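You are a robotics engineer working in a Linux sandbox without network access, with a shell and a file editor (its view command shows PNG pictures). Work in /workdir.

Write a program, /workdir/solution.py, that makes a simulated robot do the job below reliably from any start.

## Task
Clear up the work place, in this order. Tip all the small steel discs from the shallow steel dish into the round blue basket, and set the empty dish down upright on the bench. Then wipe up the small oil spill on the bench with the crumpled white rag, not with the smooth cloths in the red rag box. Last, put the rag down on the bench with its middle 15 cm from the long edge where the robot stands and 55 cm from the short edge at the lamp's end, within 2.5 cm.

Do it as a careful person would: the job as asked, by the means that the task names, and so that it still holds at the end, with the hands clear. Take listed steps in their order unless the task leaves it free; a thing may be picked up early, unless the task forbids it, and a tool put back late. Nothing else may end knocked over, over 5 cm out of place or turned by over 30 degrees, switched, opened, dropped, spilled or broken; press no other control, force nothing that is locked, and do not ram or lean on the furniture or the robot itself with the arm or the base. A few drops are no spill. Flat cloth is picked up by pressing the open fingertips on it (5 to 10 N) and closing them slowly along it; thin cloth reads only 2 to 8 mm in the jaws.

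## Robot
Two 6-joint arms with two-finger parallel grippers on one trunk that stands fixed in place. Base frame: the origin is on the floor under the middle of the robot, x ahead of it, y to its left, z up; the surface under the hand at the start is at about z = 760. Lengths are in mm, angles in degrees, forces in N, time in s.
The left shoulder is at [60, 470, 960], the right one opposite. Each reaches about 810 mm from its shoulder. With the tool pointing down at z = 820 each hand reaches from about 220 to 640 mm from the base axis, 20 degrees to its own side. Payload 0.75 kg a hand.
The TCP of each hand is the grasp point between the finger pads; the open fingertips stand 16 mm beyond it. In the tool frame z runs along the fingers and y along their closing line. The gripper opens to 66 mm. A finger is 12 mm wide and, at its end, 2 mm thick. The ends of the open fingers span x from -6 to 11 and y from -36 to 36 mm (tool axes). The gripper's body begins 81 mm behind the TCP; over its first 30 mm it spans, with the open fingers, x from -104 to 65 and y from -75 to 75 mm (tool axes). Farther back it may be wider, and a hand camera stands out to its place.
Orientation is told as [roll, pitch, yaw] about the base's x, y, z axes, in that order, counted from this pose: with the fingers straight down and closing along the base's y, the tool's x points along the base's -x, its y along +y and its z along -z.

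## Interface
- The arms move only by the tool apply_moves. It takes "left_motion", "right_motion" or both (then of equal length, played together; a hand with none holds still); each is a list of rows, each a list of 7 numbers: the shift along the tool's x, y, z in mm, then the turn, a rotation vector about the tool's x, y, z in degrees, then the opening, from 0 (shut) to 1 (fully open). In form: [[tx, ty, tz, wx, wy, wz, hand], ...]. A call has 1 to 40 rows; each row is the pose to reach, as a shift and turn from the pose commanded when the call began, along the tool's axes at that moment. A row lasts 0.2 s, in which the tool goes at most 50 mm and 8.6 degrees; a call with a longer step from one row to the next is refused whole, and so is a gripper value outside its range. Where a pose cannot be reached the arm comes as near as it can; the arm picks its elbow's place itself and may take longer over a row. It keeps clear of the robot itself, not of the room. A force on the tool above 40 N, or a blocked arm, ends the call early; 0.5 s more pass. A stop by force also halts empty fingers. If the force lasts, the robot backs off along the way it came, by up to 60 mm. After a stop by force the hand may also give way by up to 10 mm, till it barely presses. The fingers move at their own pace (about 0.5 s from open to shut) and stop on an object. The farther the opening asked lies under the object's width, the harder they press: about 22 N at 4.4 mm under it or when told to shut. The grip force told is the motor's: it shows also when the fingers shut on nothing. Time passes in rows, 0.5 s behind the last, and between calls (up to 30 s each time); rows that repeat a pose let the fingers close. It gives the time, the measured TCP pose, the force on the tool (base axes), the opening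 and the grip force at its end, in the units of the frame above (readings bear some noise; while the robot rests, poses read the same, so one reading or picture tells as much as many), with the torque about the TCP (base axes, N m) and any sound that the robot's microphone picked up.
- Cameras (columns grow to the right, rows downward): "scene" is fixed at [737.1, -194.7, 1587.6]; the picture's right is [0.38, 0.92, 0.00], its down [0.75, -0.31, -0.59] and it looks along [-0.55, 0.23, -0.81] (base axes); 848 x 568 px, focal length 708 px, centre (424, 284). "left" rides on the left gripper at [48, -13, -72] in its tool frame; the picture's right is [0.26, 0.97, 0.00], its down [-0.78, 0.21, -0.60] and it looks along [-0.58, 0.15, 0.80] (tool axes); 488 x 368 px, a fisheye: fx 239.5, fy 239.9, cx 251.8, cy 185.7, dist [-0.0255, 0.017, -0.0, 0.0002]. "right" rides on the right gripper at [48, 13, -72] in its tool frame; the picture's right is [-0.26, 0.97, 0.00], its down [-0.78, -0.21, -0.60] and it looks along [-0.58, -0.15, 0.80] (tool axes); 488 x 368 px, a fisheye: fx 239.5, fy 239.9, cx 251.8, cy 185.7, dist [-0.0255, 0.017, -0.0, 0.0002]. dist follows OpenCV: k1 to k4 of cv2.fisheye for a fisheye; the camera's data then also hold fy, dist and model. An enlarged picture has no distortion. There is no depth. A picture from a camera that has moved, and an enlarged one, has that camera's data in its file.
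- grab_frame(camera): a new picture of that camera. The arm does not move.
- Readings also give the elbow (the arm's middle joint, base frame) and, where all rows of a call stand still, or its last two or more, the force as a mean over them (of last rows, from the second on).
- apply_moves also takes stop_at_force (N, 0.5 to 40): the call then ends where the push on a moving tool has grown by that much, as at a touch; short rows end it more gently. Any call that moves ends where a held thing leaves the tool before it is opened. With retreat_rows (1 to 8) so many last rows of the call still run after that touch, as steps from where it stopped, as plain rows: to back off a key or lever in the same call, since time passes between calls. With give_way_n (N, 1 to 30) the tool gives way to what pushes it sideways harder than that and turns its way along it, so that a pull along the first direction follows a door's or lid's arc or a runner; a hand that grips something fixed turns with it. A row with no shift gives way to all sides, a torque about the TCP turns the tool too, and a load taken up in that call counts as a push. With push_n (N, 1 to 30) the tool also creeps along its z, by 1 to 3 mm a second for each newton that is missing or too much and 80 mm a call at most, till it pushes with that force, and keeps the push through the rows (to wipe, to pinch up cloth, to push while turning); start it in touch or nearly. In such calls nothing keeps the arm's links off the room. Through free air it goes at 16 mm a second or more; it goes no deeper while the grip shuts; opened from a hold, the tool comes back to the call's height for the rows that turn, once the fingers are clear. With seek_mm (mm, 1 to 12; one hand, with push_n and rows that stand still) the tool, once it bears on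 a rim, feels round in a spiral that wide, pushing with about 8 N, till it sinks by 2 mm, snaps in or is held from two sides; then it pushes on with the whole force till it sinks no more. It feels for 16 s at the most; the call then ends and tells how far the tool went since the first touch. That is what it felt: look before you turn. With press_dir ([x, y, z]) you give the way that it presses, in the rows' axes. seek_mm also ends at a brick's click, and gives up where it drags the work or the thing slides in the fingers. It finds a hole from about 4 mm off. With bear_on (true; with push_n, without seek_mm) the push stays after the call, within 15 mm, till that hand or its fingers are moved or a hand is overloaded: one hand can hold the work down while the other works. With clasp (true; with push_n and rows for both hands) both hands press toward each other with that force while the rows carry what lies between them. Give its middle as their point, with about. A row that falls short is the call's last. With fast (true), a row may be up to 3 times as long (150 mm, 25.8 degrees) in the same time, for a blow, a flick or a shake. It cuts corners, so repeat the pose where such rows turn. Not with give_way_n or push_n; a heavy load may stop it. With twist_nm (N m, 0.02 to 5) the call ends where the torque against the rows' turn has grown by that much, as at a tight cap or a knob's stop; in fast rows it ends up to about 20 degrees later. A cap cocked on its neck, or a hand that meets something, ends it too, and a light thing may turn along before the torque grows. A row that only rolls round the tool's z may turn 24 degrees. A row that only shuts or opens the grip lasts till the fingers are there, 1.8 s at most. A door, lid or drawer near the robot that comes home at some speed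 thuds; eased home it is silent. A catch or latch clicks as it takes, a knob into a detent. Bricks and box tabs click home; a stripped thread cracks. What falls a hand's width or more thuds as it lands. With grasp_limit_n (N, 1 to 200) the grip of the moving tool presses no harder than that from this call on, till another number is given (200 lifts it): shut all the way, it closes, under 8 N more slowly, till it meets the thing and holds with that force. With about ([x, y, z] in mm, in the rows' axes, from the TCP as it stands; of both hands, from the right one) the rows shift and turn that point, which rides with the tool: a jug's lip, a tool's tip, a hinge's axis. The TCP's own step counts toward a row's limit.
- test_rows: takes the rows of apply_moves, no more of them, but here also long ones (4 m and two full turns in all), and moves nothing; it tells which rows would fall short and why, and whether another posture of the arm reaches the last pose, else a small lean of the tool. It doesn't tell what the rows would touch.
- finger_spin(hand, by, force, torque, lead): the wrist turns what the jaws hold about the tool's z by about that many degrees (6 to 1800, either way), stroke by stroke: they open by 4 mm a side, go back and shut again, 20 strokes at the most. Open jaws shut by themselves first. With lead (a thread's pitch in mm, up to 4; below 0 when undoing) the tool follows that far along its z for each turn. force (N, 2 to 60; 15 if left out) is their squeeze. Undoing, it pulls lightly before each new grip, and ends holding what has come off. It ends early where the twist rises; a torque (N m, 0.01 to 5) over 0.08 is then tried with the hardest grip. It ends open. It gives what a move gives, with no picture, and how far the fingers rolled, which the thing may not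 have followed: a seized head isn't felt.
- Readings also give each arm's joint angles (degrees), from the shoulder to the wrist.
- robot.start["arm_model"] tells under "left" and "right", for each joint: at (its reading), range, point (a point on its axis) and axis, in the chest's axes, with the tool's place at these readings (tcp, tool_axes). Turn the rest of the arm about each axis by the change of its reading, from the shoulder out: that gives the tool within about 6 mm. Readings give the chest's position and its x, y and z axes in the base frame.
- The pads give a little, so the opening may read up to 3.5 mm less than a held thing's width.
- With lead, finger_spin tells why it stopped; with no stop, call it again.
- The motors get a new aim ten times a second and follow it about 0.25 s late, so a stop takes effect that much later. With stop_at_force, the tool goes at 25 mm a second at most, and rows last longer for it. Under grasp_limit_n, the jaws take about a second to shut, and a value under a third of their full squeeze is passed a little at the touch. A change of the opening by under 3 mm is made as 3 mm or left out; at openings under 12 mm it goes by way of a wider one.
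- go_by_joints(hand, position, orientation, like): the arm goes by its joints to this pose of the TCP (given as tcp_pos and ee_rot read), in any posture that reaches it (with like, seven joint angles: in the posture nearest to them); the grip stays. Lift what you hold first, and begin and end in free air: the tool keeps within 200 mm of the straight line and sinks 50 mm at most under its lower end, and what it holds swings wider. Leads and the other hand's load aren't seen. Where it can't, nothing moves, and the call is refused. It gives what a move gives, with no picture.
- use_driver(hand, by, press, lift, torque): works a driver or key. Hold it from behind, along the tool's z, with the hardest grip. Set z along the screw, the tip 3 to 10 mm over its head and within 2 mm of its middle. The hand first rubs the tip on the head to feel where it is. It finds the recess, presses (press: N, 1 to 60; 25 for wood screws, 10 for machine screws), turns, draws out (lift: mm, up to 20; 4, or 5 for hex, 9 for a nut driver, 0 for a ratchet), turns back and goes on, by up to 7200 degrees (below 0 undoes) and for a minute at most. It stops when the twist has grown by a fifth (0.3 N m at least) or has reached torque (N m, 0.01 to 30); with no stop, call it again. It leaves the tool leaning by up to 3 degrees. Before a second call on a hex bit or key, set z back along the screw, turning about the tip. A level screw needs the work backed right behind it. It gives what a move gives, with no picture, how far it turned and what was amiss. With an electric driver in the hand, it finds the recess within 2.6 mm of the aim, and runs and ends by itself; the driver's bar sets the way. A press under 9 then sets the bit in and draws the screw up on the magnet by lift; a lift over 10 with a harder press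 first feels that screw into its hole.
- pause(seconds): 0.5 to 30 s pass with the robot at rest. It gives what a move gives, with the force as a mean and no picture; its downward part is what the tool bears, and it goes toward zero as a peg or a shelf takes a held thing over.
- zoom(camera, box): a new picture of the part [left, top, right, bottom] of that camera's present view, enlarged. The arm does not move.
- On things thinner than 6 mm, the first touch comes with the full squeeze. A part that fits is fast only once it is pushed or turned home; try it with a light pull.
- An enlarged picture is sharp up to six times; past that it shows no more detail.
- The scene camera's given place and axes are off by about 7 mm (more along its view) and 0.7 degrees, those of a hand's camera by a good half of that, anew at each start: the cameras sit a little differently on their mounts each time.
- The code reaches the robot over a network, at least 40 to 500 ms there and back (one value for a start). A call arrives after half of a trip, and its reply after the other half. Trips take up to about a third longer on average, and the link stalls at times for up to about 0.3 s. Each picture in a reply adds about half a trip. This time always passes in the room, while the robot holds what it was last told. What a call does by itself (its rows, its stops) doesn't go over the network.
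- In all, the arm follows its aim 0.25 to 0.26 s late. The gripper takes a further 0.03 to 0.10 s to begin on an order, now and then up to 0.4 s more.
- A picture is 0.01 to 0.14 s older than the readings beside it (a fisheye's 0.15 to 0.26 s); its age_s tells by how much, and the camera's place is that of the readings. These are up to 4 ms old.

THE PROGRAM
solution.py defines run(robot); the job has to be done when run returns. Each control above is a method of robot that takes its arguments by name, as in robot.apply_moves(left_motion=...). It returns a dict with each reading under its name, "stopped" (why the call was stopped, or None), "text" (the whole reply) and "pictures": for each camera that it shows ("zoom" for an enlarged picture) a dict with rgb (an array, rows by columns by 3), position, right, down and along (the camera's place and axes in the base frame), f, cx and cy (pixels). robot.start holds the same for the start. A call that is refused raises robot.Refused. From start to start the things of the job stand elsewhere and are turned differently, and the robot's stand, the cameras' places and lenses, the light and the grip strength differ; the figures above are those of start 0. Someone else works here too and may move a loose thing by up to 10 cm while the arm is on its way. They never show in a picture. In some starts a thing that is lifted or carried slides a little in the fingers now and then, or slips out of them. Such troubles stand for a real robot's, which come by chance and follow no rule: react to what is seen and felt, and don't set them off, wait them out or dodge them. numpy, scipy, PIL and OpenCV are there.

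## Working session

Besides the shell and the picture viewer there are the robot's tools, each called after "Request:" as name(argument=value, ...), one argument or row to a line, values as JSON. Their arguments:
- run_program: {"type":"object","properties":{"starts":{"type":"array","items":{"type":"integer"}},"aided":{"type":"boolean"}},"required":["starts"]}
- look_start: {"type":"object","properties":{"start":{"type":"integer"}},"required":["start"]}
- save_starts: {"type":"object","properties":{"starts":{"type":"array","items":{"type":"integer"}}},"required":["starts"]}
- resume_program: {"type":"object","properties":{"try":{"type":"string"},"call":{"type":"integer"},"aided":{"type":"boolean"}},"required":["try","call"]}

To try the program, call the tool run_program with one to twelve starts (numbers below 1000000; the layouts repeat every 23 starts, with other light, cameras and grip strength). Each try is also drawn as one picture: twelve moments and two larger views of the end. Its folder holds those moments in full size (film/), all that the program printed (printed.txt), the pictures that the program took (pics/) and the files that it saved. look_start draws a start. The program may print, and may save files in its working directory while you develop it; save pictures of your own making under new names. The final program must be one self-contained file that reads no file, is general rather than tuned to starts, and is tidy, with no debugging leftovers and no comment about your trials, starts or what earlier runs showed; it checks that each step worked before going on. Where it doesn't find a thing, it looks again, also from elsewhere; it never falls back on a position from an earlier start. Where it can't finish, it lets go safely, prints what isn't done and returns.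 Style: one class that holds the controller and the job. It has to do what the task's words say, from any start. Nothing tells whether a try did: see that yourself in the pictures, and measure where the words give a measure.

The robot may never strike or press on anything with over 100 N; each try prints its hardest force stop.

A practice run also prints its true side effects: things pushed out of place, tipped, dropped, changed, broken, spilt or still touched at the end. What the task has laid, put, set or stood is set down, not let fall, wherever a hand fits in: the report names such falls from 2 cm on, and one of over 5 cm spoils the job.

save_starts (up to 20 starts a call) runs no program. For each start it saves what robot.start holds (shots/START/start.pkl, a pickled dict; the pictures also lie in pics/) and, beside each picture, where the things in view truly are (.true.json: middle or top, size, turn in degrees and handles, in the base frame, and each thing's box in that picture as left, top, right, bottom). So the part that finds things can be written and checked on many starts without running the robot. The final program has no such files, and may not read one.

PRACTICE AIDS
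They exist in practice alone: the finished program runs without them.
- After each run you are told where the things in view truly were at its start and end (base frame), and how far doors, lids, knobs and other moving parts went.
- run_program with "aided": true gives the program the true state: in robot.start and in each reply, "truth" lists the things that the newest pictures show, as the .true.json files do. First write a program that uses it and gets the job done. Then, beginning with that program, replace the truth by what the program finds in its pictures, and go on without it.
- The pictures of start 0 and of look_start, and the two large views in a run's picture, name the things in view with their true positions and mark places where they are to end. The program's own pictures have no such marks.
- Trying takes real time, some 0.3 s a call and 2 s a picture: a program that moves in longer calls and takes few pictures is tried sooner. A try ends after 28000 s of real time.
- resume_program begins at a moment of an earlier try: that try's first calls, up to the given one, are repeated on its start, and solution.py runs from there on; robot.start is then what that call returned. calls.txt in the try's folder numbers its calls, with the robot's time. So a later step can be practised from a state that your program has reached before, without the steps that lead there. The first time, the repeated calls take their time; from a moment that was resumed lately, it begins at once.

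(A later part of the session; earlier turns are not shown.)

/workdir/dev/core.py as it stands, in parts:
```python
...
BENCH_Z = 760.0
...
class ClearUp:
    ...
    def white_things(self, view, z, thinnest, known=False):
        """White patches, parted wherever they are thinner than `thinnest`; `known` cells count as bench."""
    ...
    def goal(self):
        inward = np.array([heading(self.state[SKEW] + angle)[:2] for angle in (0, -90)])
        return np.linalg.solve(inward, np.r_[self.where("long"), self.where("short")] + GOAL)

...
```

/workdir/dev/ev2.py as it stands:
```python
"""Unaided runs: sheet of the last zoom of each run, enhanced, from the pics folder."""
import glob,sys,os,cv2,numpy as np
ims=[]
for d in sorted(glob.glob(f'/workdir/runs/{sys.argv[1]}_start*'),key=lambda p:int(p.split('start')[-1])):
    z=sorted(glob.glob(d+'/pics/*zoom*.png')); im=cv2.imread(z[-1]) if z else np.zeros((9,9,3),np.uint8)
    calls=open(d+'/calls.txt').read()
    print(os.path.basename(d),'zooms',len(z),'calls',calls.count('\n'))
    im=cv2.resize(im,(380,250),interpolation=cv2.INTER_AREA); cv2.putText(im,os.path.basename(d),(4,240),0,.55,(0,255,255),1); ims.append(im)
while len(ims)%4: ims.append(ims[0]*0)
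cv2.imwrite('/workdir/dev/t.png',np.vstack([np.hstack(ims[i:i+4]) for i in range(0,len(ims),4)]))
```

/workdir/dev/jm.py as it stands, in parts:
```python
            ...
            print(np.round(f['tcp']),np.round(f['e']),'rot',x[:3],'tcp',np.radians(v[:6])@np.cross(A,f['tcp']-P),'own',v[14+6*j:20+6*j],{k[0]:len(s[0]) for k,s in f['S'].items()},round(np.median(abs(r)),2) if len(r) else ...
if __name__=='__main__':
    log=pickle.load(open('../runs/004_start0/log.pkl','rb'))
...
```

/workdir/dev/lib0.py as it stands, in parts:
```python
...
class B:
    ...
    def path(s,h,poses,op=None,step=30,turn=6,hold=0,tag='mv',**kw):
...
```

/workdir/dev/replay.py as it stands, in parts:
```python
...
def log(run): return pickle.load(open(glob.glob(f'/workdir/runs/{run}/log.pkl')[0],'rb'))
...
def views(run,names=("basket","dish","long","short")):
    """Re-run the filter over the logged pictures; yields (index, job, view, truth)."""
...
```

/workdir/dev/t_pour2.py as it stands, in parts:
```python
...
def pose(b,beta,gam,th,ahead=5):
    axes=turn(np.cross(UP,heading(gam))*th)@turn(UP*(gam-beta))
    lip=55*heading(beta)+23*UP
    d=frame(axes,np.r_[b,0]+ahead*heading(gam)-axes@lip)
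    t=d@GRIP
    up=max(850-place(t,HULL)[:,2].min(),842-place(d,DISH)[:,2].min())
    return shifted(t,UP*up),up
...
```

```bash
cd /workdir; cat solution.py | sed -n 800,1193p
```

```text
            pose = self.facing(hand, xy, height, pitch, swing)
            camera, line = place(pose, [48, 13 * side, -72]), pose[:3, :3] @ [-0.3, -0.1 * side, 1]
            foot = camera[:2] + line[:2] * (BENCH_Z - camera[2]) / line[2]
            if self.travel(hand, shifted(pose, [*(xy - foot), 0])):
                break
        return self.look(hand)

    def views_round(self, hand, xy, height=220.0):
        """Looks at a place: first from above, then from all round it."""
        yield self.look_down_on(hand, xy, height)
        yield self.look_down_on(hand, xy, 270, 40)
        for angle in (0, 90, -90, 180):
            aside = xy + 110 * heading(angle)[:2]
            yield self.look_down_on(hand, aside.clip([PLATFORM_X + 60, -480], [600, 480]), 240)

    def find(self, name, height=220.0):
        """A picture from above that shows the dish or the basket."""
        for view in self.views_round("left", self.where(name), height):
            if name in view.seen:
                return view
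        raise RuntimeError(f"the {name} was not found")

    def find_rag(self, hand):
        """The rag, seen whole, near the place where it was last."""
        for view in self.views_round(hand, self.rag):
            rag = self.rag_in(view, self.rag)
            if rag is not None and (rag.cut > 0.1 or np.linalg.norm(rag.centre - self.rag) > 50):
                rag = self.rag_in(self.look_down_on(hand, rag.centre, 240), rag.centre)
            if rag is not None and rag.cut < 0.3:
                self.rag = rag.centre
                return rag
        raise RuntimeError("the rag was not found")

    def survey(self):
        """Map the bench's edges, the dish and the basket, and learn both arms' errors on the way."""
        self.park("right")
        edge = self.where("long")[0] if "long" in self.mapped else PLATFORM_X
        stations = ((150, 400, 270, 70, 0), (130, 380, 200, 10, 15), (140, 170, 190, -55, 10), (120, 170, 220, 0, 15),
                    (190, 440, 230, 100, 0), (90, 450, 200, 60, -10), (150, 20, 250, -45, 10), (230, 260, 250, 0, 20))
        for count, (x, y, height, yaw, pitch) in enumerate(stations, 1):
            self.travel("left", tool_at((edge + x, y), BENCH_Z + height, yaw, pitch))
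            self.look("left")
            if count >= 4 and self.mapped == set(MAP_STATE):
                break
        else:
            raise RuntimeError("not found: " + ", ".join(sorted(set(MAP_STATE) - self.mapped)))
        self.park("left")
        self.note_spill_and_rag(self.look_down_on("right", self.where("basket") - [70, 70]))
        self.park("right")

    # The dish and its discs

    def grip_side(self, xy, liked):
        """The heading of that side of a dish at xy where the hand has most room."""
        room, scores = self.room(FLAT_Z), {}
        for side in range(-30, 211, 15):
            pose = dish_at(xy, side) @ dish_grip()
            outline = np.r_[HAND, FINGERS - np.sign(FINGERS) * [0, (FULL_OPENING - DISH_OPENING) / 2, 0]]
            if all(self.at_ease("left", shifted(pose, UP * up)) for up in (0, 130)):
                scores[side] = min(self.clearance(room, place(pose, outline)), 25) - abs(side - liked) / 30
        if not scores:
            raise RuntimeError("the dish is out of reach")
        return max(scores, key=scores.get)

    def grasp_dish(self):
        """Take the dish by its wall, after a last look from close by."""
        for _ in range(4):
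            centre = self.where("dish")
            side = self.grip_side(centre, 150)
            hover = dish_at(centre, side) @ dish_grip() @ frame(np.eye(3), [0, 0, -48])
            self.travel("left", shifted(hover, UP * 80))
            self.move("left", [hover], step=15, opening=DISH_OPENING / FULL_OPENING)
            if "dish" not in self.look("left", ("basket", "dish", "long")).seen:
                self.find("dish")
            elif np.linalg.norm(self.where("dish") - centre) < 12:
                break
        else:
            raise RuntimeError("the dish was not found from close by")
        target = (dish_at(self.where("dish"), side) @ dish_grip())[:3, 3]
        self.nudge("left", target + 10 * UP - self.tool("left")[:3, 3], step=8)
        self.centre_over("left", target[:2], 6)
        self.set_jaws("left", DISH_RELEASE / FULL_OPENING, 2)
        self.press("left", 2)
        self.set_jaws("left", 0, 4)
        if not self.holds("left"):
            raise RuntimeError("the fingers missed the dish")
        self.holding["left"] = "dish"
        self.tops[self.inside("dish", CELLS) > -10] = BENCH_Z
        return side

    def pour_poses(self, lip_side, toward):
        """Tool poses that tilt the dish over its lip at `lip_side`, as low over the basket as is safe."""
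        poses, lip = [], RIMS["dish"][0] * heading(lip_side) + UP * (RIMS["dish"][1] - BENCH_Z)
        for tilt in range(32, 121, 4):
            axes = turn(np.cross(UP, heading(toward)) * tilt) @ turn(UP * (toward - lip_side))
            dish = frame(axes, np.r_[self.where("basket"), 0] - 22 * heading(toward) * min(tilt / 90, 1) - axes @ lip)
            tool = dish @ dish_grip()
            poses.append(shifted(tool, UP * max(CLUTTER_Z + 15 - place(tool, HAND)[:, 2].min(),
                                                RIMS["basket"][1] + 22 - place(dish, DISH)[:, 2].min())))
        return poses

    def plan_pour(self, start):
        for lip_side in (-135, -120, -105, -90):
            for toward in (40, 50, 60, 70, 80, 30):
                poses = self.pour_poses(lip_side, toward)
                way = between(start, shifted(poses[0], UP * 20), 40, 8) + poses
                if self.joint_path("left", way + [shifted(pose, UP * 30) for pose in poses[::-1]], None):
                    return poses
        raise RuntimeError("the basket is out of reach")

    def watch_basket(self):
        """Set the right hand's camera where it sees the basket beside the pouring hand, else look with the left."""
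        for x, y, yaw in ((-20, -290, 78), (30, -250, 95), (-70, -300, 60)):
            self.travel("right", tool_at(self.where("basket") + [x, y], BENCH_Z + 240, yaw))
            if "basket" in self.look("right", ("basket", "long")).seen:
                return
        self.find("basket")

    def pour(self, side):
        """Lift the held dish, tip it over the basket, and bring it back the same way to just over the bench."""
        home, basket = self.where("dish"), self.where("basket")
        raised = dish_at(home, side, HIGH_CARRY) @ dish_grip()
        poses = self.plan_pour(raised)
        self.move("left", [raised, shifted(poses[0], UP * 20), poses[3]], step=22, step_turn=7)
        self.trail.append(home)
        self.look("right", ("basket",), at_rest=True)
        if np.linalg.norm(self.where("basket") - basket) > 12:
            raise RuntimeError("the basket was moved")
        self.move("left", poses[5:12:2] + poses[12:], step=20, step_turn=8.4)
        back = [shifted(pose, UP * 25) for pose in poses[-3::-2]]
        self.move("left", back + [raised, dish_at(home, side, LOW_CARRY) @ dish_grip()], step=30, step_turn=8.4)

    def dish_spot(self):
        """A free place for the dish that is out of the rag's way."""
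        return self.free_spot(self.goal() + [80, 165], 75, np.linalg.norm(CELLS - self.goal(), axis=2) > 170)

    def set_dish_down(self, spot):
        """Carry the held dish to a spot, low where the way is free, and let go of it on the bench."""
        dish = self.tool("left") @ np.linalg.inv(dish_grip())
        here, side = dish[:2, 3], np.degrees(np.arctan2(dish[1, 0], dish[0, 0]))
        end_side = self.grip_side(spot, (side + 90) % 360 - 90)
        free = self.room(BENCH_Z)[cell_of(np.linspace(here, spot, 20))].min() > RIMS["dish"][0]
        lift = LOW_CARRY if free and dish[2, 3] < BENCH_Z + 2 * LOW_CARRY else HIGH_CARRY
        stages = [dish_at(here, side, lift), dish_at(spot, end_side, lift), dish_at(spot, end_side, 10)]
        self.move("left", [stage @ dish_grip() for stage in stages], step=30, step_turn=7)
        self.press("left", 2)
        if not self.holds("left"):
            raise RuntimeError("the dish has left the fingers")
        self.set_jaws("left", DISH_RELEASE / FULL_OPENING)
        self.holding["left"] = None
        self.relocate("dish", spot)
        away = shifted(self.aim["left"], -60 * self.aim["left"][:3, 2] + 10 * UP)
        self.play("left", between(self.aim["left"], away, 12, 6) + between(away, shifted(away, UP * 70), 25, 6))
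        self.set_jaws("left", 1, 1)

    def empty_dish(self):
        """Pour until the dish stands empty and upright at its spot."""
        for _ in range(5):
            full = self.discs_in_dish(self.find("dish", 170))
            if not full and np.linalg.norm(self.where("dish") - self.dish_spot()) < 50:
                return
            if full:
                self.watch_basket()
            side = self.grasp_dish()
            if full:
                self.pour(side)
            self.set_dish_down(self.dish_spot())
        raise RuntimeError("discs stay in the dish")

    def fetch_disc(self, xy):
        """Go for one of the discs that a close look shows round a place; tells whether there was one."""
        hand, pose = self.hand_for(xy)
        self.park("right" if hand == "left" else "left")
        self.travel(hand, shifted(pose, UP * 130))
        self.move(hand, [shifted(pose, UP * 75)], step=15)
        discs = [outermost_disc(patch.points) for patch in self.stray_discs(self.look(hand, ("basket", "long")))
                 if np.linalg.norm(patch.centre - xy) < 50]
        free = [disc for disc in discs if self.inside("basket", disc) < -DISC_RADIUS]
        if not free:
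            if discs:
                self.undone.add("put in a disc that lies under the basket's rim")
            return False
        pose = self.hand_for(free[0], [hand])[1]
        hover = pose @ frame(np.eye(3), [0, 0, -70])
        self.move(hand, [hover, shifted(pose, UP * 8)], step=10, opening=DISC_OPENING / FULL_OPENING)
        self.centre_over(hand, pose[:2, 3], 3)
        self.press(hand, 4)
        self.holding[hand] = "disc"
        self.close_along_bench(hand, 4)
        self.nudge(hand, hover[:3, 3] - pose[:3, 3], 15)
        self.let_go(hand)
        return True

    def lay_disc_in(self, hand):
        """Let go of the held disc just over the basket's floor."""
        poses = [self.facing(hand, self.where("basket"), 42, pitch) for pitch in (0, -8, -16, -24)]
        low = next((pose for pose in poses if self.at_ease(hand, shifted(pose, UP * 100))), poses[-1])
        self.rise(hand, 135)
        self.move(hand, [shifted(low, UP * 90), low], step=20)
        self.set_jaws(hand, DISC_OPENING / FULL_OPENING)
        self.rise(hand, 135)

    def gather_discs(self):
        """Look along the dish's way and round the basket for discs that fell beside it, and put them in."""
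        self.park("right")
        for xy in [*self.trail, self.where("basket") + [-110, -20], self.where("basket")]:
            for patch in self.stray_discs(self.look_down_on("left", xy)):
                if all(self.fetch_disc(patch.centre) for _ in range(14)):
                    raise RuntimeError("discs stay beside the basket")

    # The rag

    def note_spill_and_rag(self, view):
        """Keep the places of the spill and the rag where a picture shows them whole."""
        spills = [patch for patch in self.oil_in(view)[0] if patch.area > 400 and patch.cut < 0.05
                  and np.linalg.norm(patch.centre - view.pose[:2, 3]) < 280]
        if spills:
            self.spill = max(spills, key=lambda patch: patch.area)
        rag = self.rag_in(view)
        if rag is not None:
            self.rag = rag.centre

    def find_spill(self):
        """Look over the right of the bench for the spill and the rag."""
        edge = self.where("long")[0]
        stations = ((150, -100, 190, 45, 5), (130, -130, 190, 0, 18), (120, -30, 220, 20, 12), (140, -230, 230, 0, 12),
                    (200, -120, 250, 70, 10))
        for count, (x, y, height, yaw, pitch) in enumerate(stations, 1):
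            self.travel("right", tool_at((edge + x, y), BENCH_Z + height, yaw, pitch))
            self.note_spill_and_rag(self.look("right", ("basket", "long")))
            if count >= 2 and self.spill is not None and self.rag is not None:
                return
        raise RuntimeError("the spill was not found" if self.spill is None else "the rag was not found")

    def pinch_rag(self, hand):
        """Press the open fingertips on the rag's middle, close them slowly and lift."""
        for least in (0.7, 0.45, 0.2):
            pose = self.hand_for(self.rag, [hand])[1]
            self.move(hand, [shifted(pose, UP * 54)], step=35)
            view = self.look(hand)
            if np.mean(np.r_[0, self.sample(view, view.colours.white, ring(self.rag, [8, 16], BENCH_Z + 8))]) > least:
                break
            self.find_rag(hand)
        else:
            raise RuntimeError("the rag was not found from close by")
        self.move(hand, [shifted(pose, UP * 10)], step=10)
        self.press(hand, 6)
        self.holding[hand], self.rag_laid = "rag", False
        self.close_along_bench(hand, 7)
        self.nudge(hand, UP * 125, 20)
        if not self.holds(hand):
            raise RuntimeError("the fingers missed the rag")

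    def lay_rag(self, hand, xy):
        """Lower the held rag onto a place and let go of it there."""
        pose = self.hand_for(xy, [hand])[1]
        self.rise(hand, 130)
        self.move(hand, [shifted(pose, UP * 114)], step=25)
        self.move(hand, [shifted(pose, UP * 8)], step=15)
        self.centre_over(hand, pose[:2, 3], 6)
        if not self.holds(hand):
            raise RuntimeError("the rag has left the fingers")
        self.set_jaws(hand, 1)
        self.holding[hand], self.rag, self.rag_laid = None, xy, True
        self.rise(hand, 135)

    def wipe(self, oil, margin=14.0):
        """Rub the held rag to and fro over these points in close lanes, from the other side at each pass."""
        outward = unit(oil.mean(0) - self.shoulder("right")[:2])
        pose = self.hand_for(oil.mean(0), ["right"], np.max((oil - oil.mean(0)) @ outward) + 2 * margin)[1]
        across = unit(pose[:2, 1])
        along = np.array([across[1], -across[0]]) * (1 if self.passes % 2 else -1)
        depth, width = (oil - oil.mean(0)) @ along, (oil - oil.mean(0)) @ across
        corners = []
        for lane, level in enumerate(np.arange(depth.min() - margin / 2, depth.max() + margin + 3, 6.0)):
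            near = width[np.abs(depth - level) <= np.abs(depth - level).min() + margin]
            ends = [near.min() - margin, near.max() + margin][::1 if lane % 2 else -1]
            corners += [shifted(pose, [*(level * along + end * across), 3]) for end in ends]
        self.move("right", [shifted(corners[0], UP * 100), shifted(corners[0], UP * 6)], step=25)
        self.press("right", 6)
        lift = self.aim["right"][2, 3] - self.aims_along("right", corners[:1], 50)[-1][2, 3]
        self.press("right", 6, [shifted(aim, UP * lift) for aim in self.aims_along("right", corners, 14)])
        self.nudge("right", UP * 125, 25)
        if not self.holds("right"):
            raise RuntimeError("the rag has left the fingers")

    def oil_traces(self):
        """The points at and round the spill's place that still show oil."""
        for offset in ((25, -115), (-10, -130), (60, -100)):
            self.move("right", [tool_at(self.spill.centre + offset, BENCH_Z + 135)])
            found, shown = self.oil_in(self.close_view("right", self.spill.centre))
            if shown[cell_of(self.spill.points)].mean() > 0.95:
                return [patch.points for patch in found
                        if patch.cut < 0.1 and np.linalg.norm(patch.centre - self.spill.centre) < 70]
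        raise RuntimeError("the wiped place could not be seen")

    def hand_over_spot(self):
        """A free place for the rag that both arms reach."""
        return self.free_spot([self.where("long")[0] + 85, 0], 75, self.inside("dish", CELLS) < -80)

    def wipe_up(self):
        """Wipe with the right hand until two looks in a row show no oil, and leave the rag for the left hand."""
        self.park("left")
        if not self.passes:
            self.find_spill()
        self.find_rag("right")
        self.pinch_rag("right")
        traces, clean_looks = [], 0
        while clean_looks < 2:
            self.passes += 1
            self.wipe(np.concatenate([self.spill.points, *traces]))
            if self.passes >= 2:
                traces = self.oil_traces()
                clean_looks = 0 if traces else clean_looks + 1
            if self.passes >= MOST_PASSES:
                break
        if traces:
            self.undone.add("wipe off a last trace of oil")
        self.lay_rag("right", self.hand_over_spot())

    def put_rag_away(self):
        """Lay the rag on its place, anew if it is seen to lie off it."""
        for allowed in (12, 12, 14, 16, 20):
            hand = self.hand_for(self.rag)[0]
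            self.park("right" if hand == "left" else "left")
            miss = self.find_rag(hand).centre - self.goal()
            if self.rag_laid and np.linalg.norm(miss) < allowed:
                return
            self.pinch_rag(hand)
            self.lay_rag(hand, self.goal() if hand == "left" else self.hand_over_spot())
        raise RuntimeError("the rag does not stay on its place")

    # The job

    def let_go(self, hand):
        """Set down what a hand still holds, note where it lost a thing, and lift the open hand clear."""
        thing, self.holding[hand] = self.holding[hand], None
        tool = self.tool(hand)
        if thing == "dish":
            self.trail.append(place(tool, np.linalg.inv(dish_grip())[:3, 3])[:2])
            if self.holds(hand):
                self.set_dish_down(self.free_spot(self.where("dish"), 70))
            else:
                self.relocate("dish", self.trail[-1])
        elif thing == "rag":
            self.rag = tool[:2, 3]
            if self.holds(hand):
                self.lay_rag(hand, self.free_spot(self.rag, 70))
        elif thing == "disc" and self.holds(hand):
            self.lay_disc_in(hand)
        elif self.holds(hand):
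            for _ in range(3):
                self.press(hand, 2)
            self.set_jaws(hand, DISH_OPENING / FULL_OPENING)
        self.rise(hand, 135)
        if self.opening[hand] < 1:
            self.set_jaws(hand, 1, 1)

    def attempt(self, step, tries):
        """Run a step; after a mishap let go and begin it anew. Returns the last mishap, or None."""
        for _ in range(tries):
            try:
                return step()
            except self.mishaps as error:
                mishap = str(error) or type(error).__name__
            for hand in [*ARM_STATE] * 2:
                with suppress(*self.mishaps):
                    self.let_go(hand)
        return mishap

    def run(self):
        for hand in ARM_STATE:
            self.rag_in(self.take_in(hand, self.robot.start["pictures"][hand], ("basket", "dish", "long")))
        steps = ((self.survey, 2, "look over the bench"),
                 (self.empty_dish, 5, "empty the dish into the basket and set it down"),
                 (self.gather_discs, 5, "make sure that no disc lies beside the basket"),
                 (self.wipe_up, 6, "wipe up the oil"),
                 (self.put_rag_away, 6, "put the rag on its place"))
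        for index, (step, tries, what) in enumerate(steps):
            mishap = self.attempt(step, tries)
            if mishap:
                print(f"Could not {what}: {mishap}.")
                self.undone.add(what)
            if mishap and step != self.gather_discs:
                self.undone.update(later for *_, later in steps[index:])
                break
        for hand in ARM_STATE:
            self.attempt(lambda: self.park(hand), 2)
        if self.undone:
            print("Not done: " + "; ".join(sorted(self.undone)) + ".")


def run(robot):
    ClearUp(robot).run()
```

```bash
cd /workdir/dev; python3 ev2.py 022; ls ../runs | tail -14
```

```text
022_start2300 zooms 2 calls 126
022_start2301 zooms 2 calls 122
022_start2302 zooms 4 calls 130
022_start2303 zooms 2 calls 122
022_start2304 zooms 2 calls 122
022_start2305 zooms 2 calls 123
022_start2306 zooms 2 calls 124
022_start2307 zooms 2 calls 137
022_start2308 zooms 2 calls 122
022_start2309 zooms 2 calls 123
022_start2310 zooms 2 calls 122
022_start2311 zooms 2 calls 123
021_start96
021_start98
022_start2300
022_start2301
022_start2302
022_start2303
022_start2304
022_start2305
022_start2306
022_start2307
022_start2308
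022_start2309
022_start2310
022_start2311
```

View /workdir/dev/t.png

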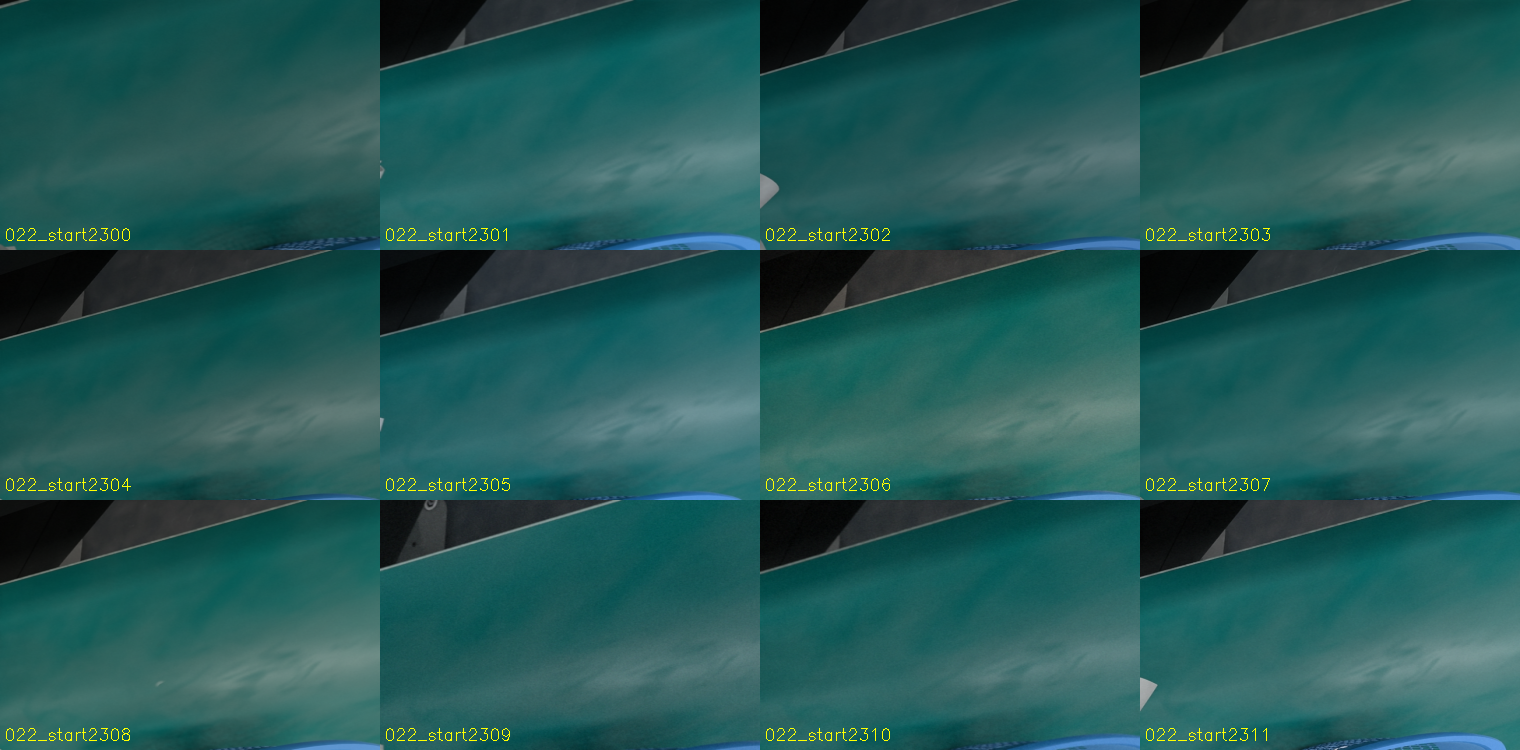

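```bash
cd /workdir/runs; ls 022_start2303 022_start2303/film; ls 022_start2303/pics | head -80; cat 022_start2307/calls.txt | cut -c1-140 | tail -45
```

```text
022_start2303:
calls.txt
film
film.png
pics
printed.txt
solution.py

022_start2303/film:
00_0s.png
01_18s.png
02_37s.png
03_54s.png
04_79s.png
05_96s.png
06_115s.png
07_141s.png
08_169s.png
09_205s.png
10_244s.png
11_283s.png
000_left.json
000_left.png
000_right.json
000_right.png
000_scene.json
000_scene.png
005_left.json
005_left.png
008_left.json
008_left.png
012_left.json
012_left.png
016_left.json
016_left.png
021_right.json
021_right.png
026_left.json
026_left.png
029_right.json
029_right.png
034_left.json
034_left.png
043_right.json
043_right.png
056_left.json
056_left.png
061_left.json
061_left.png
065_left.json
065_left.png
069_left.json
069_left.png
074_right.json
074_right.png
077_right.json
077_right.png
081_right.json
081_right.png
084_right.json
084_right.png
112_right.json
112_right.png
113_zoom.json
113_zoom.png
124_right.json
124_right.png
125_zoom.json
125_zoom.png
134_left.json
134_left.png
138_left.json
138_left.png
152_left.json
152_left.png
93 227.7 s apply_moves
94 231.8 s apply_moves
95 233.2 s pause
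96 233.6 s grab_frame
97 234.3 s zoom
98 238.7 s apply_moves
99 241.2 s apply_moves
100 243.5 s apply_moves
101 245.4 s apply_moves
102 247.6 s go_by_joints
103 249.5 s go_by_joints
104 250.9 s pause
105 251.2 s grab_frame
106 253.6 s apply_moves
107 255.0 s pause
108 255.4 s grab_frame
109 257.6 s apply_moves
110 259.7 s apply_moves
111 266.8 s apply_moves
112 269.1 s apply_moves
113 272.4 s apply_moves
114 274.9 s apply_moves
115 277.6 s apply_moves
116 279.6 s apply_moves
117 280.7 s go_by_joints
118 282.1 s go_by_joints
119 283.5 s pause
120 283.9 s grab_frame
121 286.4 s apply_moves
122 287.8 s pause
123 288.2 s grab_frame
124 290.4 s apply_moves
125 292.5 s apply_moves
126 302.6 s apply_moves
127 304.9 s apply_moves
128 306.1 s apply_moves
129 308.6 s apply_moves
130 310.7 s apply_moves
131 312.6 s apply_moves
132 313.7 s go_by_joints
133 315.1 s go_by_joints
134 316.5 s pause
135 316.9 s grab_frame
136 318.9 s go_by_joints
137 320.0 s go_by_joints
```

```bash
cd /workdir/runs; ls 022_start2308/pics/*zoom*.png; python3 - <<'E'
import cv2,glob,numpy as np
z=sorted(glob.glob('/workdir/runs/022_start2308/pics/*zoom*.png'))
ims=[cv2.resize(cv2.imread(p),(760,500),interpolation=cv2.INTER_CUBIC) for p in z]
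print([cv2.imread(p).shape for p in z])
r=cv2.resize(cv2.imread('/workdir/runs/022_start2308/pics/'+sorted(p.split('/')[-1] for p in glob.glob('/workdir/runs/022_start2308/pics/07*right.png'))[0]),(760,573))
r2=cv2.resize(cv2.imread('/workdir/runs/022_start2308/film/'+sorted(p.split('/')[-1] for p in glob.glob('/workdir/runs/022_start2308/film/*.png'))[-1]),(760,573))
cv2.imwrite('/workdir/dev/t.png',np.vstack([np.hstack(ims[-2:]),np.hstack([r,r2])]))
E
```

```text
022_start2308/pics/109_zoom.png
022_start2308/pics/121_zoom.png
[(488, 488, 3), (488, 488, 3)]
```

View /workdir/dev/t.png

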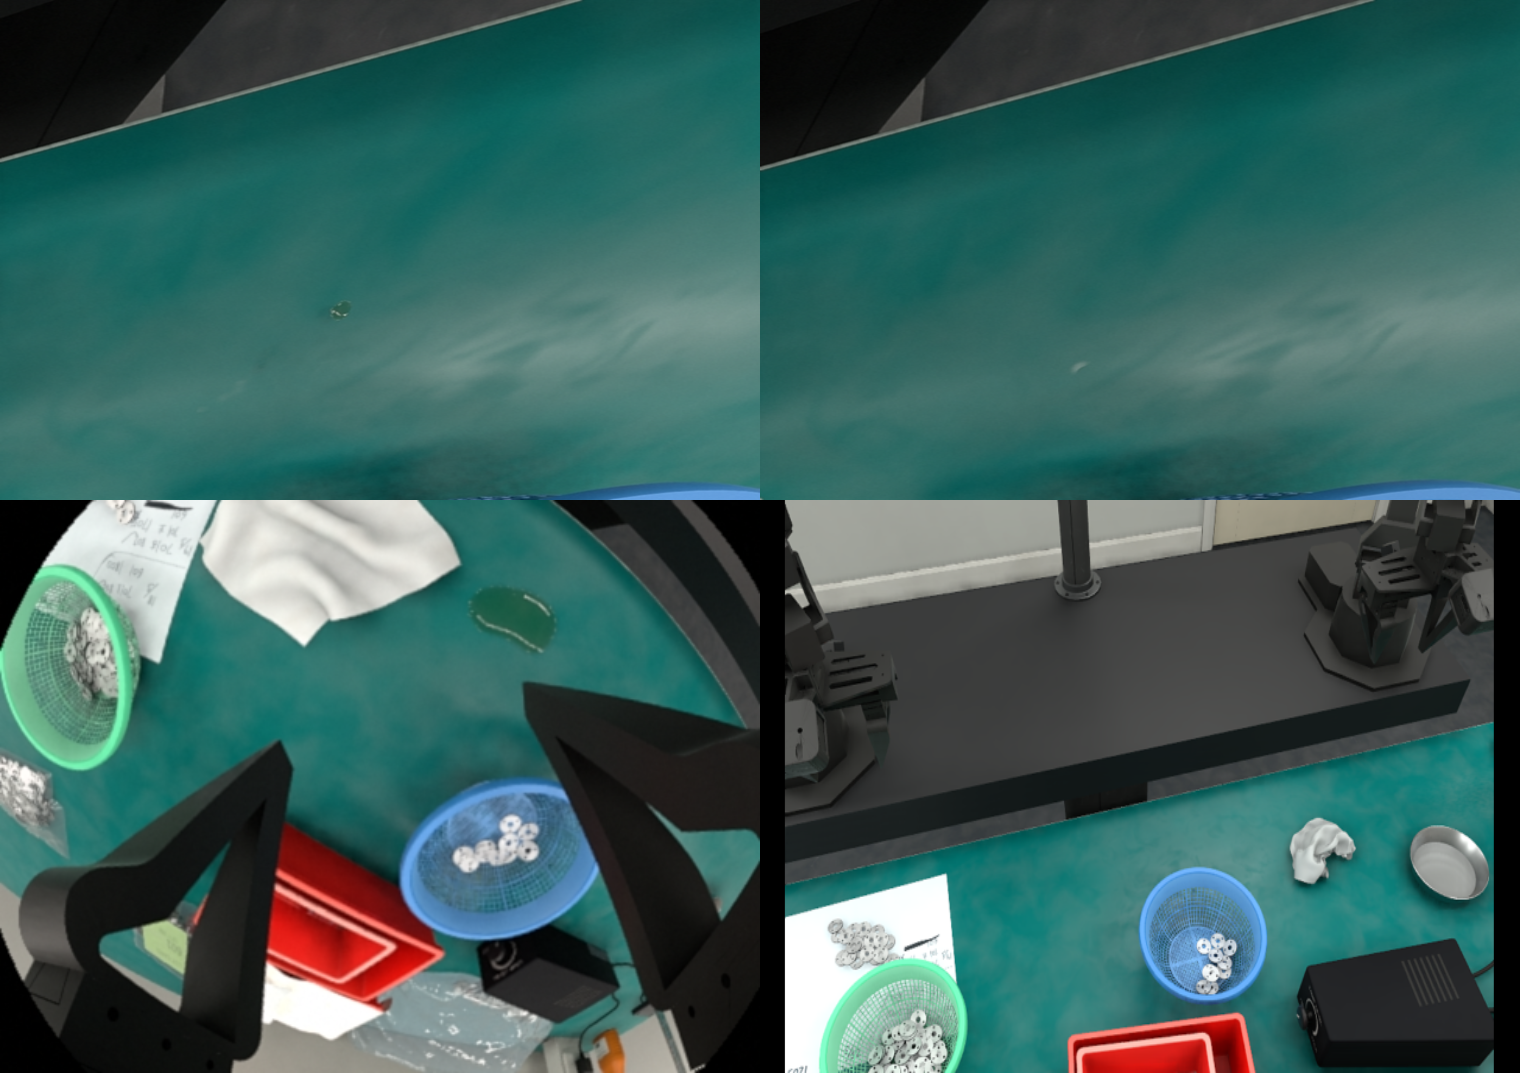

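```bash
cd /workdir/runs; python3 - <<'E'
import cv2,glob,numpy as np
rows=[]
for s in (2303,2310,2301):
    d=f'/workdir/runs/022_start{s}'
    L=sorted(glob.glob(d+'/pics/*_left.png'))
    print(s,[p.split('/')[-1][:3] for p in L])
    last=cv2.imread(sorted(glob.glob(d+'/film/*.png'))[-1])
    print(last.shape)
    a=cv2.imread(L[5]); b=cv2.imread(L[10]); c=cv2.imread(L[-1])
    h,w=last.shape[:2]
    e=cv2.resize(last[h//2:,w//3:],(488+200,368),interpolation=cv2.INTER_CUBIC)
    rows.append(np.hstack([a,b if s!=2301 else c,e]))
cv2.imwrite('/workdir/dev/t.png',np.vstack(rows))
E
```

```text
2303 ['000', '005', '008', '012', '016', '026', '034', '056', '061', '065', '069', '134', '138', '152']
(400, 640, 3)
2310 ['000', '005', '008', '012', '015', '025', '033', '054', '058', '062', '065', '130', '134', '148']
(400, 640, 3)
2301 ['000', '005', '008', '012', '015', '025', '033', '054', '059', '062', '066', '131', '135', '148']
(400, 640, 3)
```

View /workdir/dev/t.png

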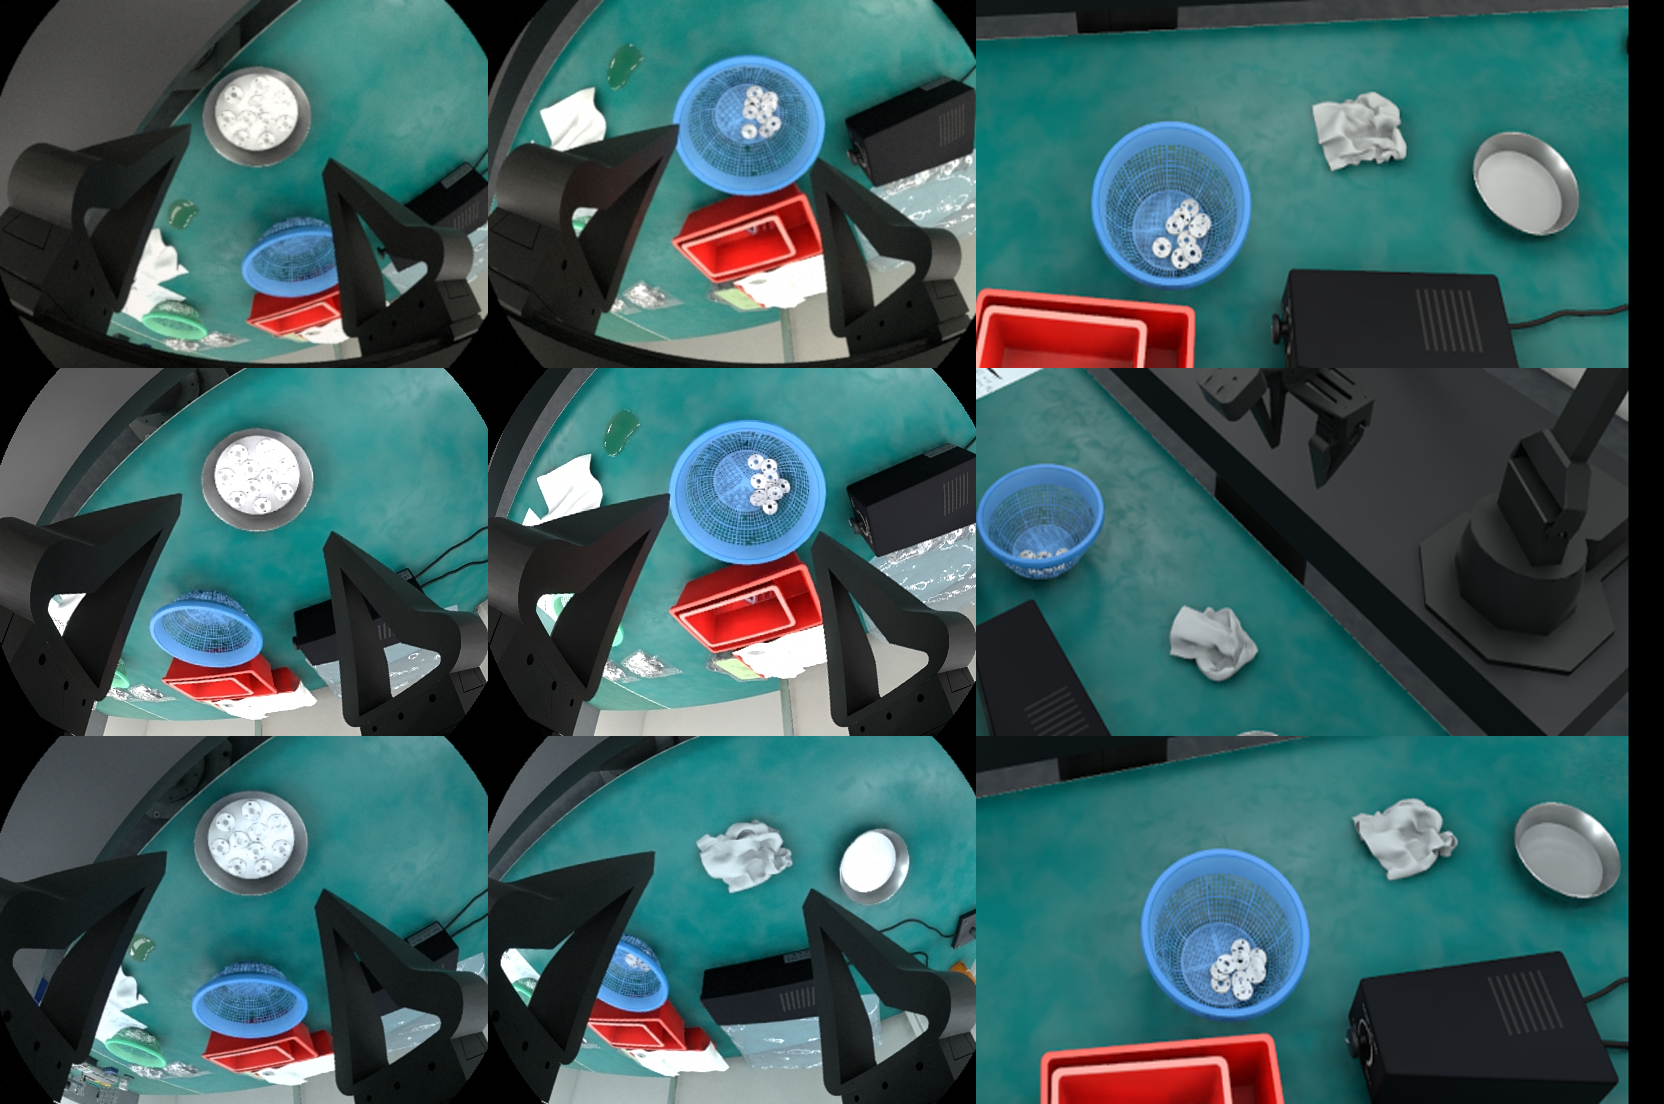

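```bash
cd /workdir/dev; cat wrap.py; echo ------; cat replay.py; echo ------; cat ev.py; ls ../runs/019_start30 ../runs/020_start5003 2>/dev/null | head -30
```

```text
# ---- development logging ----
import pickle, traceback, time
DISH_ONLY = False
MISPOUR = False
FAULTS = False
T0 = time.time()
np.set_printoptions(precision=1, suppress=True, linewidth=200)
class Logged:
    def __init__(s, robot):
        s.r = robot; s.start = robot.start; s.Refused = robot.Refused; s.log = [dict(robot.start, call='start', args={})]; s.job = None; s.n = 0
    def __getattr__(s, name):
        def f(**a):
            import sys
            fr = sys._getframe(1); who = []
            while fr and len(who) < 2:
                if fr.f_code.co_name not in ('call', 'play', 'f', 'move', '<listcomp>'): who.append(fr.f_code.co_name)
                fr = fr.f_back
            r = getattr(s.r, name)(**a); s.n += 1
            s.log.append(dict(r, call=name, args=a, state=s.job.state.copy(), who=who))
            if 'time_s' in r and name != 'pause':
                h = a.get('hand') or ('left' if 'left_motion' in a else 'right'); j = s.job; old = j.reading; j.reading = r
                t = j.tool(h); j.reading = old
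                extra = [l for l in r['text'].split('\n') if l and not l.startswith(('left_', 'right_', 'chest', 'time_s', 'left joints', 'right joints'))]
                print(f"#{s.n} {r['time_s']:5.1f} [{time.time() - T0:4.0f}] {'<'.join(who):24s} {h[0]} true", t[:3, 3], 'read', r[h + '_tcp_pos'], 'F', np.round(r[h + '_contact_force']), 'w', r[h + '_width'], r[h + '_gripper_force'], r['stopped'] or '', ' | '.join(extra)[:200])
            return r
        return f
def inject(job, robot):
    d = [t['centre'] for t in robot.start['truth'] if 'dish' in t['name']][0][:2]
    modes = {(273,178):'dishA',(261,132):'dishB',(308,223):'basketA',(364,205):'basketB',(271,137):'rag',(273,157):'ragdrop1',
             (429,225):'ragdrop2',(297,133):'ragdrop3',(249,193):'dishdrop1',(340,271):'dishdrop2',(336,215):'ragB',(278,94):'dishdrop3'}
    mode = min(modes.items(), key=lambda m: np.linalg.norm(np.subtract(m[0], d)))[1]; print('MODE', mode)
    def before(name, act, nth=1):
        f = getattr(job, name); c = [0]
        def g(*a, **k):
            c[0] += 1
            if c[0] == nth: print('FAULT', name); act(*a)
            return f(*a, **k)
        setattr(job, name, g)
    def shift(name, by): job.state[MAP_STATE[name]] += by
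    def drop(hand, by):
        job.nudge(hand, np.array(by, float), 15); job.set_jaws(hand, 0.6); job.nudge(hand, UP * 45, 15); job.set_jaws(hand, 0)
        raise RuntimeError('what was held has left the tool')
    def ragshift(by): job.rag = job.rag + by
    if mode == 'dishA': before('grasp_dish', lambda: shift('dish', [40, 80]))
    if mode == 'dishB': before('grasp_dish', lambda: shift('dish', [30, -90]))
    if mode == 'basketA': before('pour', lambda s: shift('basket', [-70, -50]))
    if mode == 'basketB': before('pour', lambda s: shift('basket', [-20, 80]))
    if mode == 'rag': before('pinch_rag', lambda h: ragshift([50, 85])); before('pinch_rag', lambda h: ragshift([-20, 95]), 2)
    if mode == 'ragB': before('pinch_rag', lambda h: ragshift([-40, 30])); before('pinch_rag', lambda h: ragshift([35, -25]), 2)
    if mode == 'ragdrop1': before('wipe', lambda o: drop('right', [20, -40, 0]), 2)
    if mode == 'ragdrop2': before('lay_rag', lambda h, xy: drop(h, [40, 110, 0]), 2)
    if mode == 'ragdrop3': before('wipe', lambda o: drop('right', [0, -30, 0]), 1)
    if mode == 'dishdrop1': before('pour', lambda s: drop('left', [0, 0, 35]))
    if mode == 'dishdrop2': before('set_dish_down', lambda s: drop('left', [20, 60, 0]))
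    if mode == 'dishdrop3': before('pour', lambda s: drop('left', [0, 0, 110]))
def run(robot):
    import sys
    real = sys.stdout; sys.stdout = open('log.txt', 'w')
    L = Logged(robot); job = L.job = ClearUp(L)
    reg = job.register
    def register(view, names):
        reg(view, names)
        print(f"   pic#{L.n} {view.hand} saw", sorted(view.seen), 'basket', job.where('basket'), 'dish', job.where('dish'), 'goal', job.goal(), 'skew', job.state[SKEW].round(1))
    job.register = register
    if DISH_ONLY: job.wipe_up = job.put_rag_away = lambda *a: None
    if MISPOUR:
        pp = job.pour_poses
        job.pour_poses = lambda *a: [shifted(p, [-135, 0, 0]) for p in pp(*a)]
    if FAULTS: inject(job, robot)
    def noisy(f):
        def g():
            try: return f()
            except Exception as e: print('MISHAP', f.__name__, type(e).__name__, e); raise
        return g
    for n in ('survey', 'empty_dish', 'gather_discs', 'wipe_up', 'put_rag_away'): setattr(job, n, noisy(getattr(job, n)))
    sd = job.stray_discs
    def stray_discs(v):
        r = sd(v); print('#   strays', [(p.centre.round().tolist(), int(p.area)) for p in r]); return r
    job.stray_discs = stray_discs
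    try: job.run()
    except Exception: print(traceback.format_exc())
    finally:
        pickle.dump(L.log, open('log.pkl', 'wb')); sys.stdout.close(); sys.stdout = real
        print(''.join(l[:170].rstrip() + '\n' for l in open('log.txt') if not l.startswith(('#', '   pic')))[-900:], f'real {time.time() - T0:.0f} s')
------
import pickle,glob,numpy as np,core
from core import *
np.set_printoptions(precision=1,suppress=True,linewidth=200)
def log(run): return pickle.load(open(glob.glob(f'/workdir/runs/{run}/log.pkl')[0],'rb'))
class End(Exception): pass
class Replay:
    Refused=KeyError
    def __init__(s,L): s.L=L; s.start=L[0]; s.i=0
    def __getattr__(s,n):
        def f(**a):
            s.i+=1
            if s.i>=len(s.L) or s.L[s.i]['call']!=n: raise End(f'{s.i} {n}')
            return s.L[s.i]
        return f
def views(run,names=("basket","dish","long","short")):
    """Re-run the filter over the logged pictures; yields (index, job, view, truth)."""
    L=log(run); j=ClearUp(Replay(L))
    for h in ARM_STATE: yield 0,j,j.take_in(h,L[0]['pictures'][h],('basket','dish','long')),L[0].get('truth')
    for i,r in enumerate(L[1:],1):
        if 'left_tcp_pos' in r:
            j.reading=r
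            for h in ARM_STATE: j.opening[h]=1 if r[h+'_width']>64 else r[h+'_width']/66
        if r['call']=='grab_frame' and r['args']['camera']!='scene':
            h=r['args']['camera']; held=h=='left' and j.opening[h]<.2
            yield i,j,j.take_in(h,r['pictures'][h],[n for n in names if not(held and n=='dish')]),r.get('truth')
        if r['call']=='zoom' and r['args']['camera']!='scene': yield i,j,j.view_of(r['args']['camera'],r['pictures']['zoom']),r.get('truth')
------
from replay import *
import sys,os,re
ims=[]
for d in sorted(glob.glob(f'/workdir/runs/{sys.argv[1]}_start*'),key=lambda p:int(p.split('start')[-1])):
    run=os.path.basename(d); L=log(run)
    T=[(i,t) for i,r in enumerate(L) for t in (r.get('truth') or [])]
    b=[t['centre'] for i,t in T if t['name']=='blue basket']; o=np.array(b[0][:2])-[445,40]
    rag=[t['centre'] for i,t in T if t['name']=='white rag'][-1]
    who=[r.get('who',[''])[0]+'<'+r.get('who',['',''])[-1] for r in L]
    n=max(sum(t['name']=='sample disc' and np.linalg.norm(np.array(t['centre'][:2])-b[-1][:2])<60 for t in (r.get('truth') or [])) for r in L)
    print(run,'rag err',np.array(rag[:2])-o-[345,270],'discs seen in basket',n,'passes',who.count('nudge<wipe'),'pinches',who.count('nudge<pinch_rag'),
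      'closes',who.count('press<close_along_bench'),'fetch',who.count('travel<fetch_disc'),'looks',who.count('travel<look_down_on'),'thud',sum('thud' in r.get('text','') for r in L))
    z=([np.zeros((9,9,3),np.uint8)]+[r['pictures']['zoom']['rgb'] for r in L if r['call']=='zoom'])[-1]
    im=cv2.resize(z[...,::-1],(380,250)).copy(); cv2.putText(im,run,(4,240),0,.55,(0,255,255),1); ims.append(im)
while len(ims)%4: ims.append(ims[0]*0)
cv2.imwrite('/workdir/dev/t.png',np.vstack([np.hstack(ims[i:i+4]) for i in range(0,len(ims),4)]))
../runs/020_start5003:
calls.txt
film
film.png
log.pkl
log.txt
pics
printed.txt
solution.py
```

```bash
cd /workdir/dev; cat > ragfit.py <<'E'
"""Collect views of the bunched rag with truth, for comparing estimators."""
from replay import *
import os,sys
from multiprocessing import Pool
def one(d):
    run=os.path.basename(d); out=[]
    try:
        L=log(run)
        who=[r.get('who',[''])[0]+'<'+r.get('who',['',''])[-1] for r in L]
        if 'nudge<wipe' not in who: return out
        first=len(who)-1-who[::-1].index('nudge<wipe')
        b=[t['centre'] for r in L for t in (r.get('truth') or []) if t['name']=='blue basket']
        if not b: return out
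        o=np.array(b[0][:2])-[445,40]
        for i,j,v,T in views(run):
            if i<first or not T or v.dist is None or j.opening[v.hand]<1: continue
            t=[t for t in T if t['name']=='white rag']
            if not t or v.pose[2,3]<980: continue
            t=t[0]
            c=np.array(t['centre'])
            res={}
            for z in (8,14,20):
                things=j.white_things(v,BENCH_Z+z,16)
                things=[p for p in things if np.linalg.norm(p.centre-c[:2])<60 and p.area>2000 and p.cut<0.1]
                if things: res[z]=max(things,key=lambda p:p.area).points
            if len(res)==3: out.append(dict(run=run,i=i,hand=v.hand,t=t,res=res,goal=j.goal(),tgoal=o+[345,270],cam=v.pose,rgb=v.rgb,focal=v.focal,centre=v.centre,dist=v.dist))
    except Exception as e: print(run,type(e),e)
    return out
if __name__=='__main__':
    ds=[d for k in ('016','017','018','019','021') for d in sorted(glob.glob(f'/workdir/runs/{k}_start*')) if os.path.exists(d+'/log.pkl')]
    with Pool(4) as p: R=[x for o in p.map(one,ds) for x in o]
    pickle.dump(R,open('ragfit.pkl','wb')); print(len(ds),len(R)); print(R[0]['t'])
E
nproc; time python3 ragfit.py
```

```text
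2
40 72
{'name': 'white rag', 'centre': [277.0, 0.0, 772.0], 'corners': [[319.0, 20.0, 769.0], [288.0, 52.0, 772.0], [229.0, -36.0, 760.0], [281.0, -58.0, 779.0]], 'top_z': 800.0, 'own_corners': [[229.0, -36.0, 760.0], [263.0, -35.0, 767.0], [288.0, 28.0, 761.0], [283.0, 32.0, 760.0]], 'lies_open': 0.24}
real	1m16.755s
user	2m16.409s
sys	0m13.292s
```

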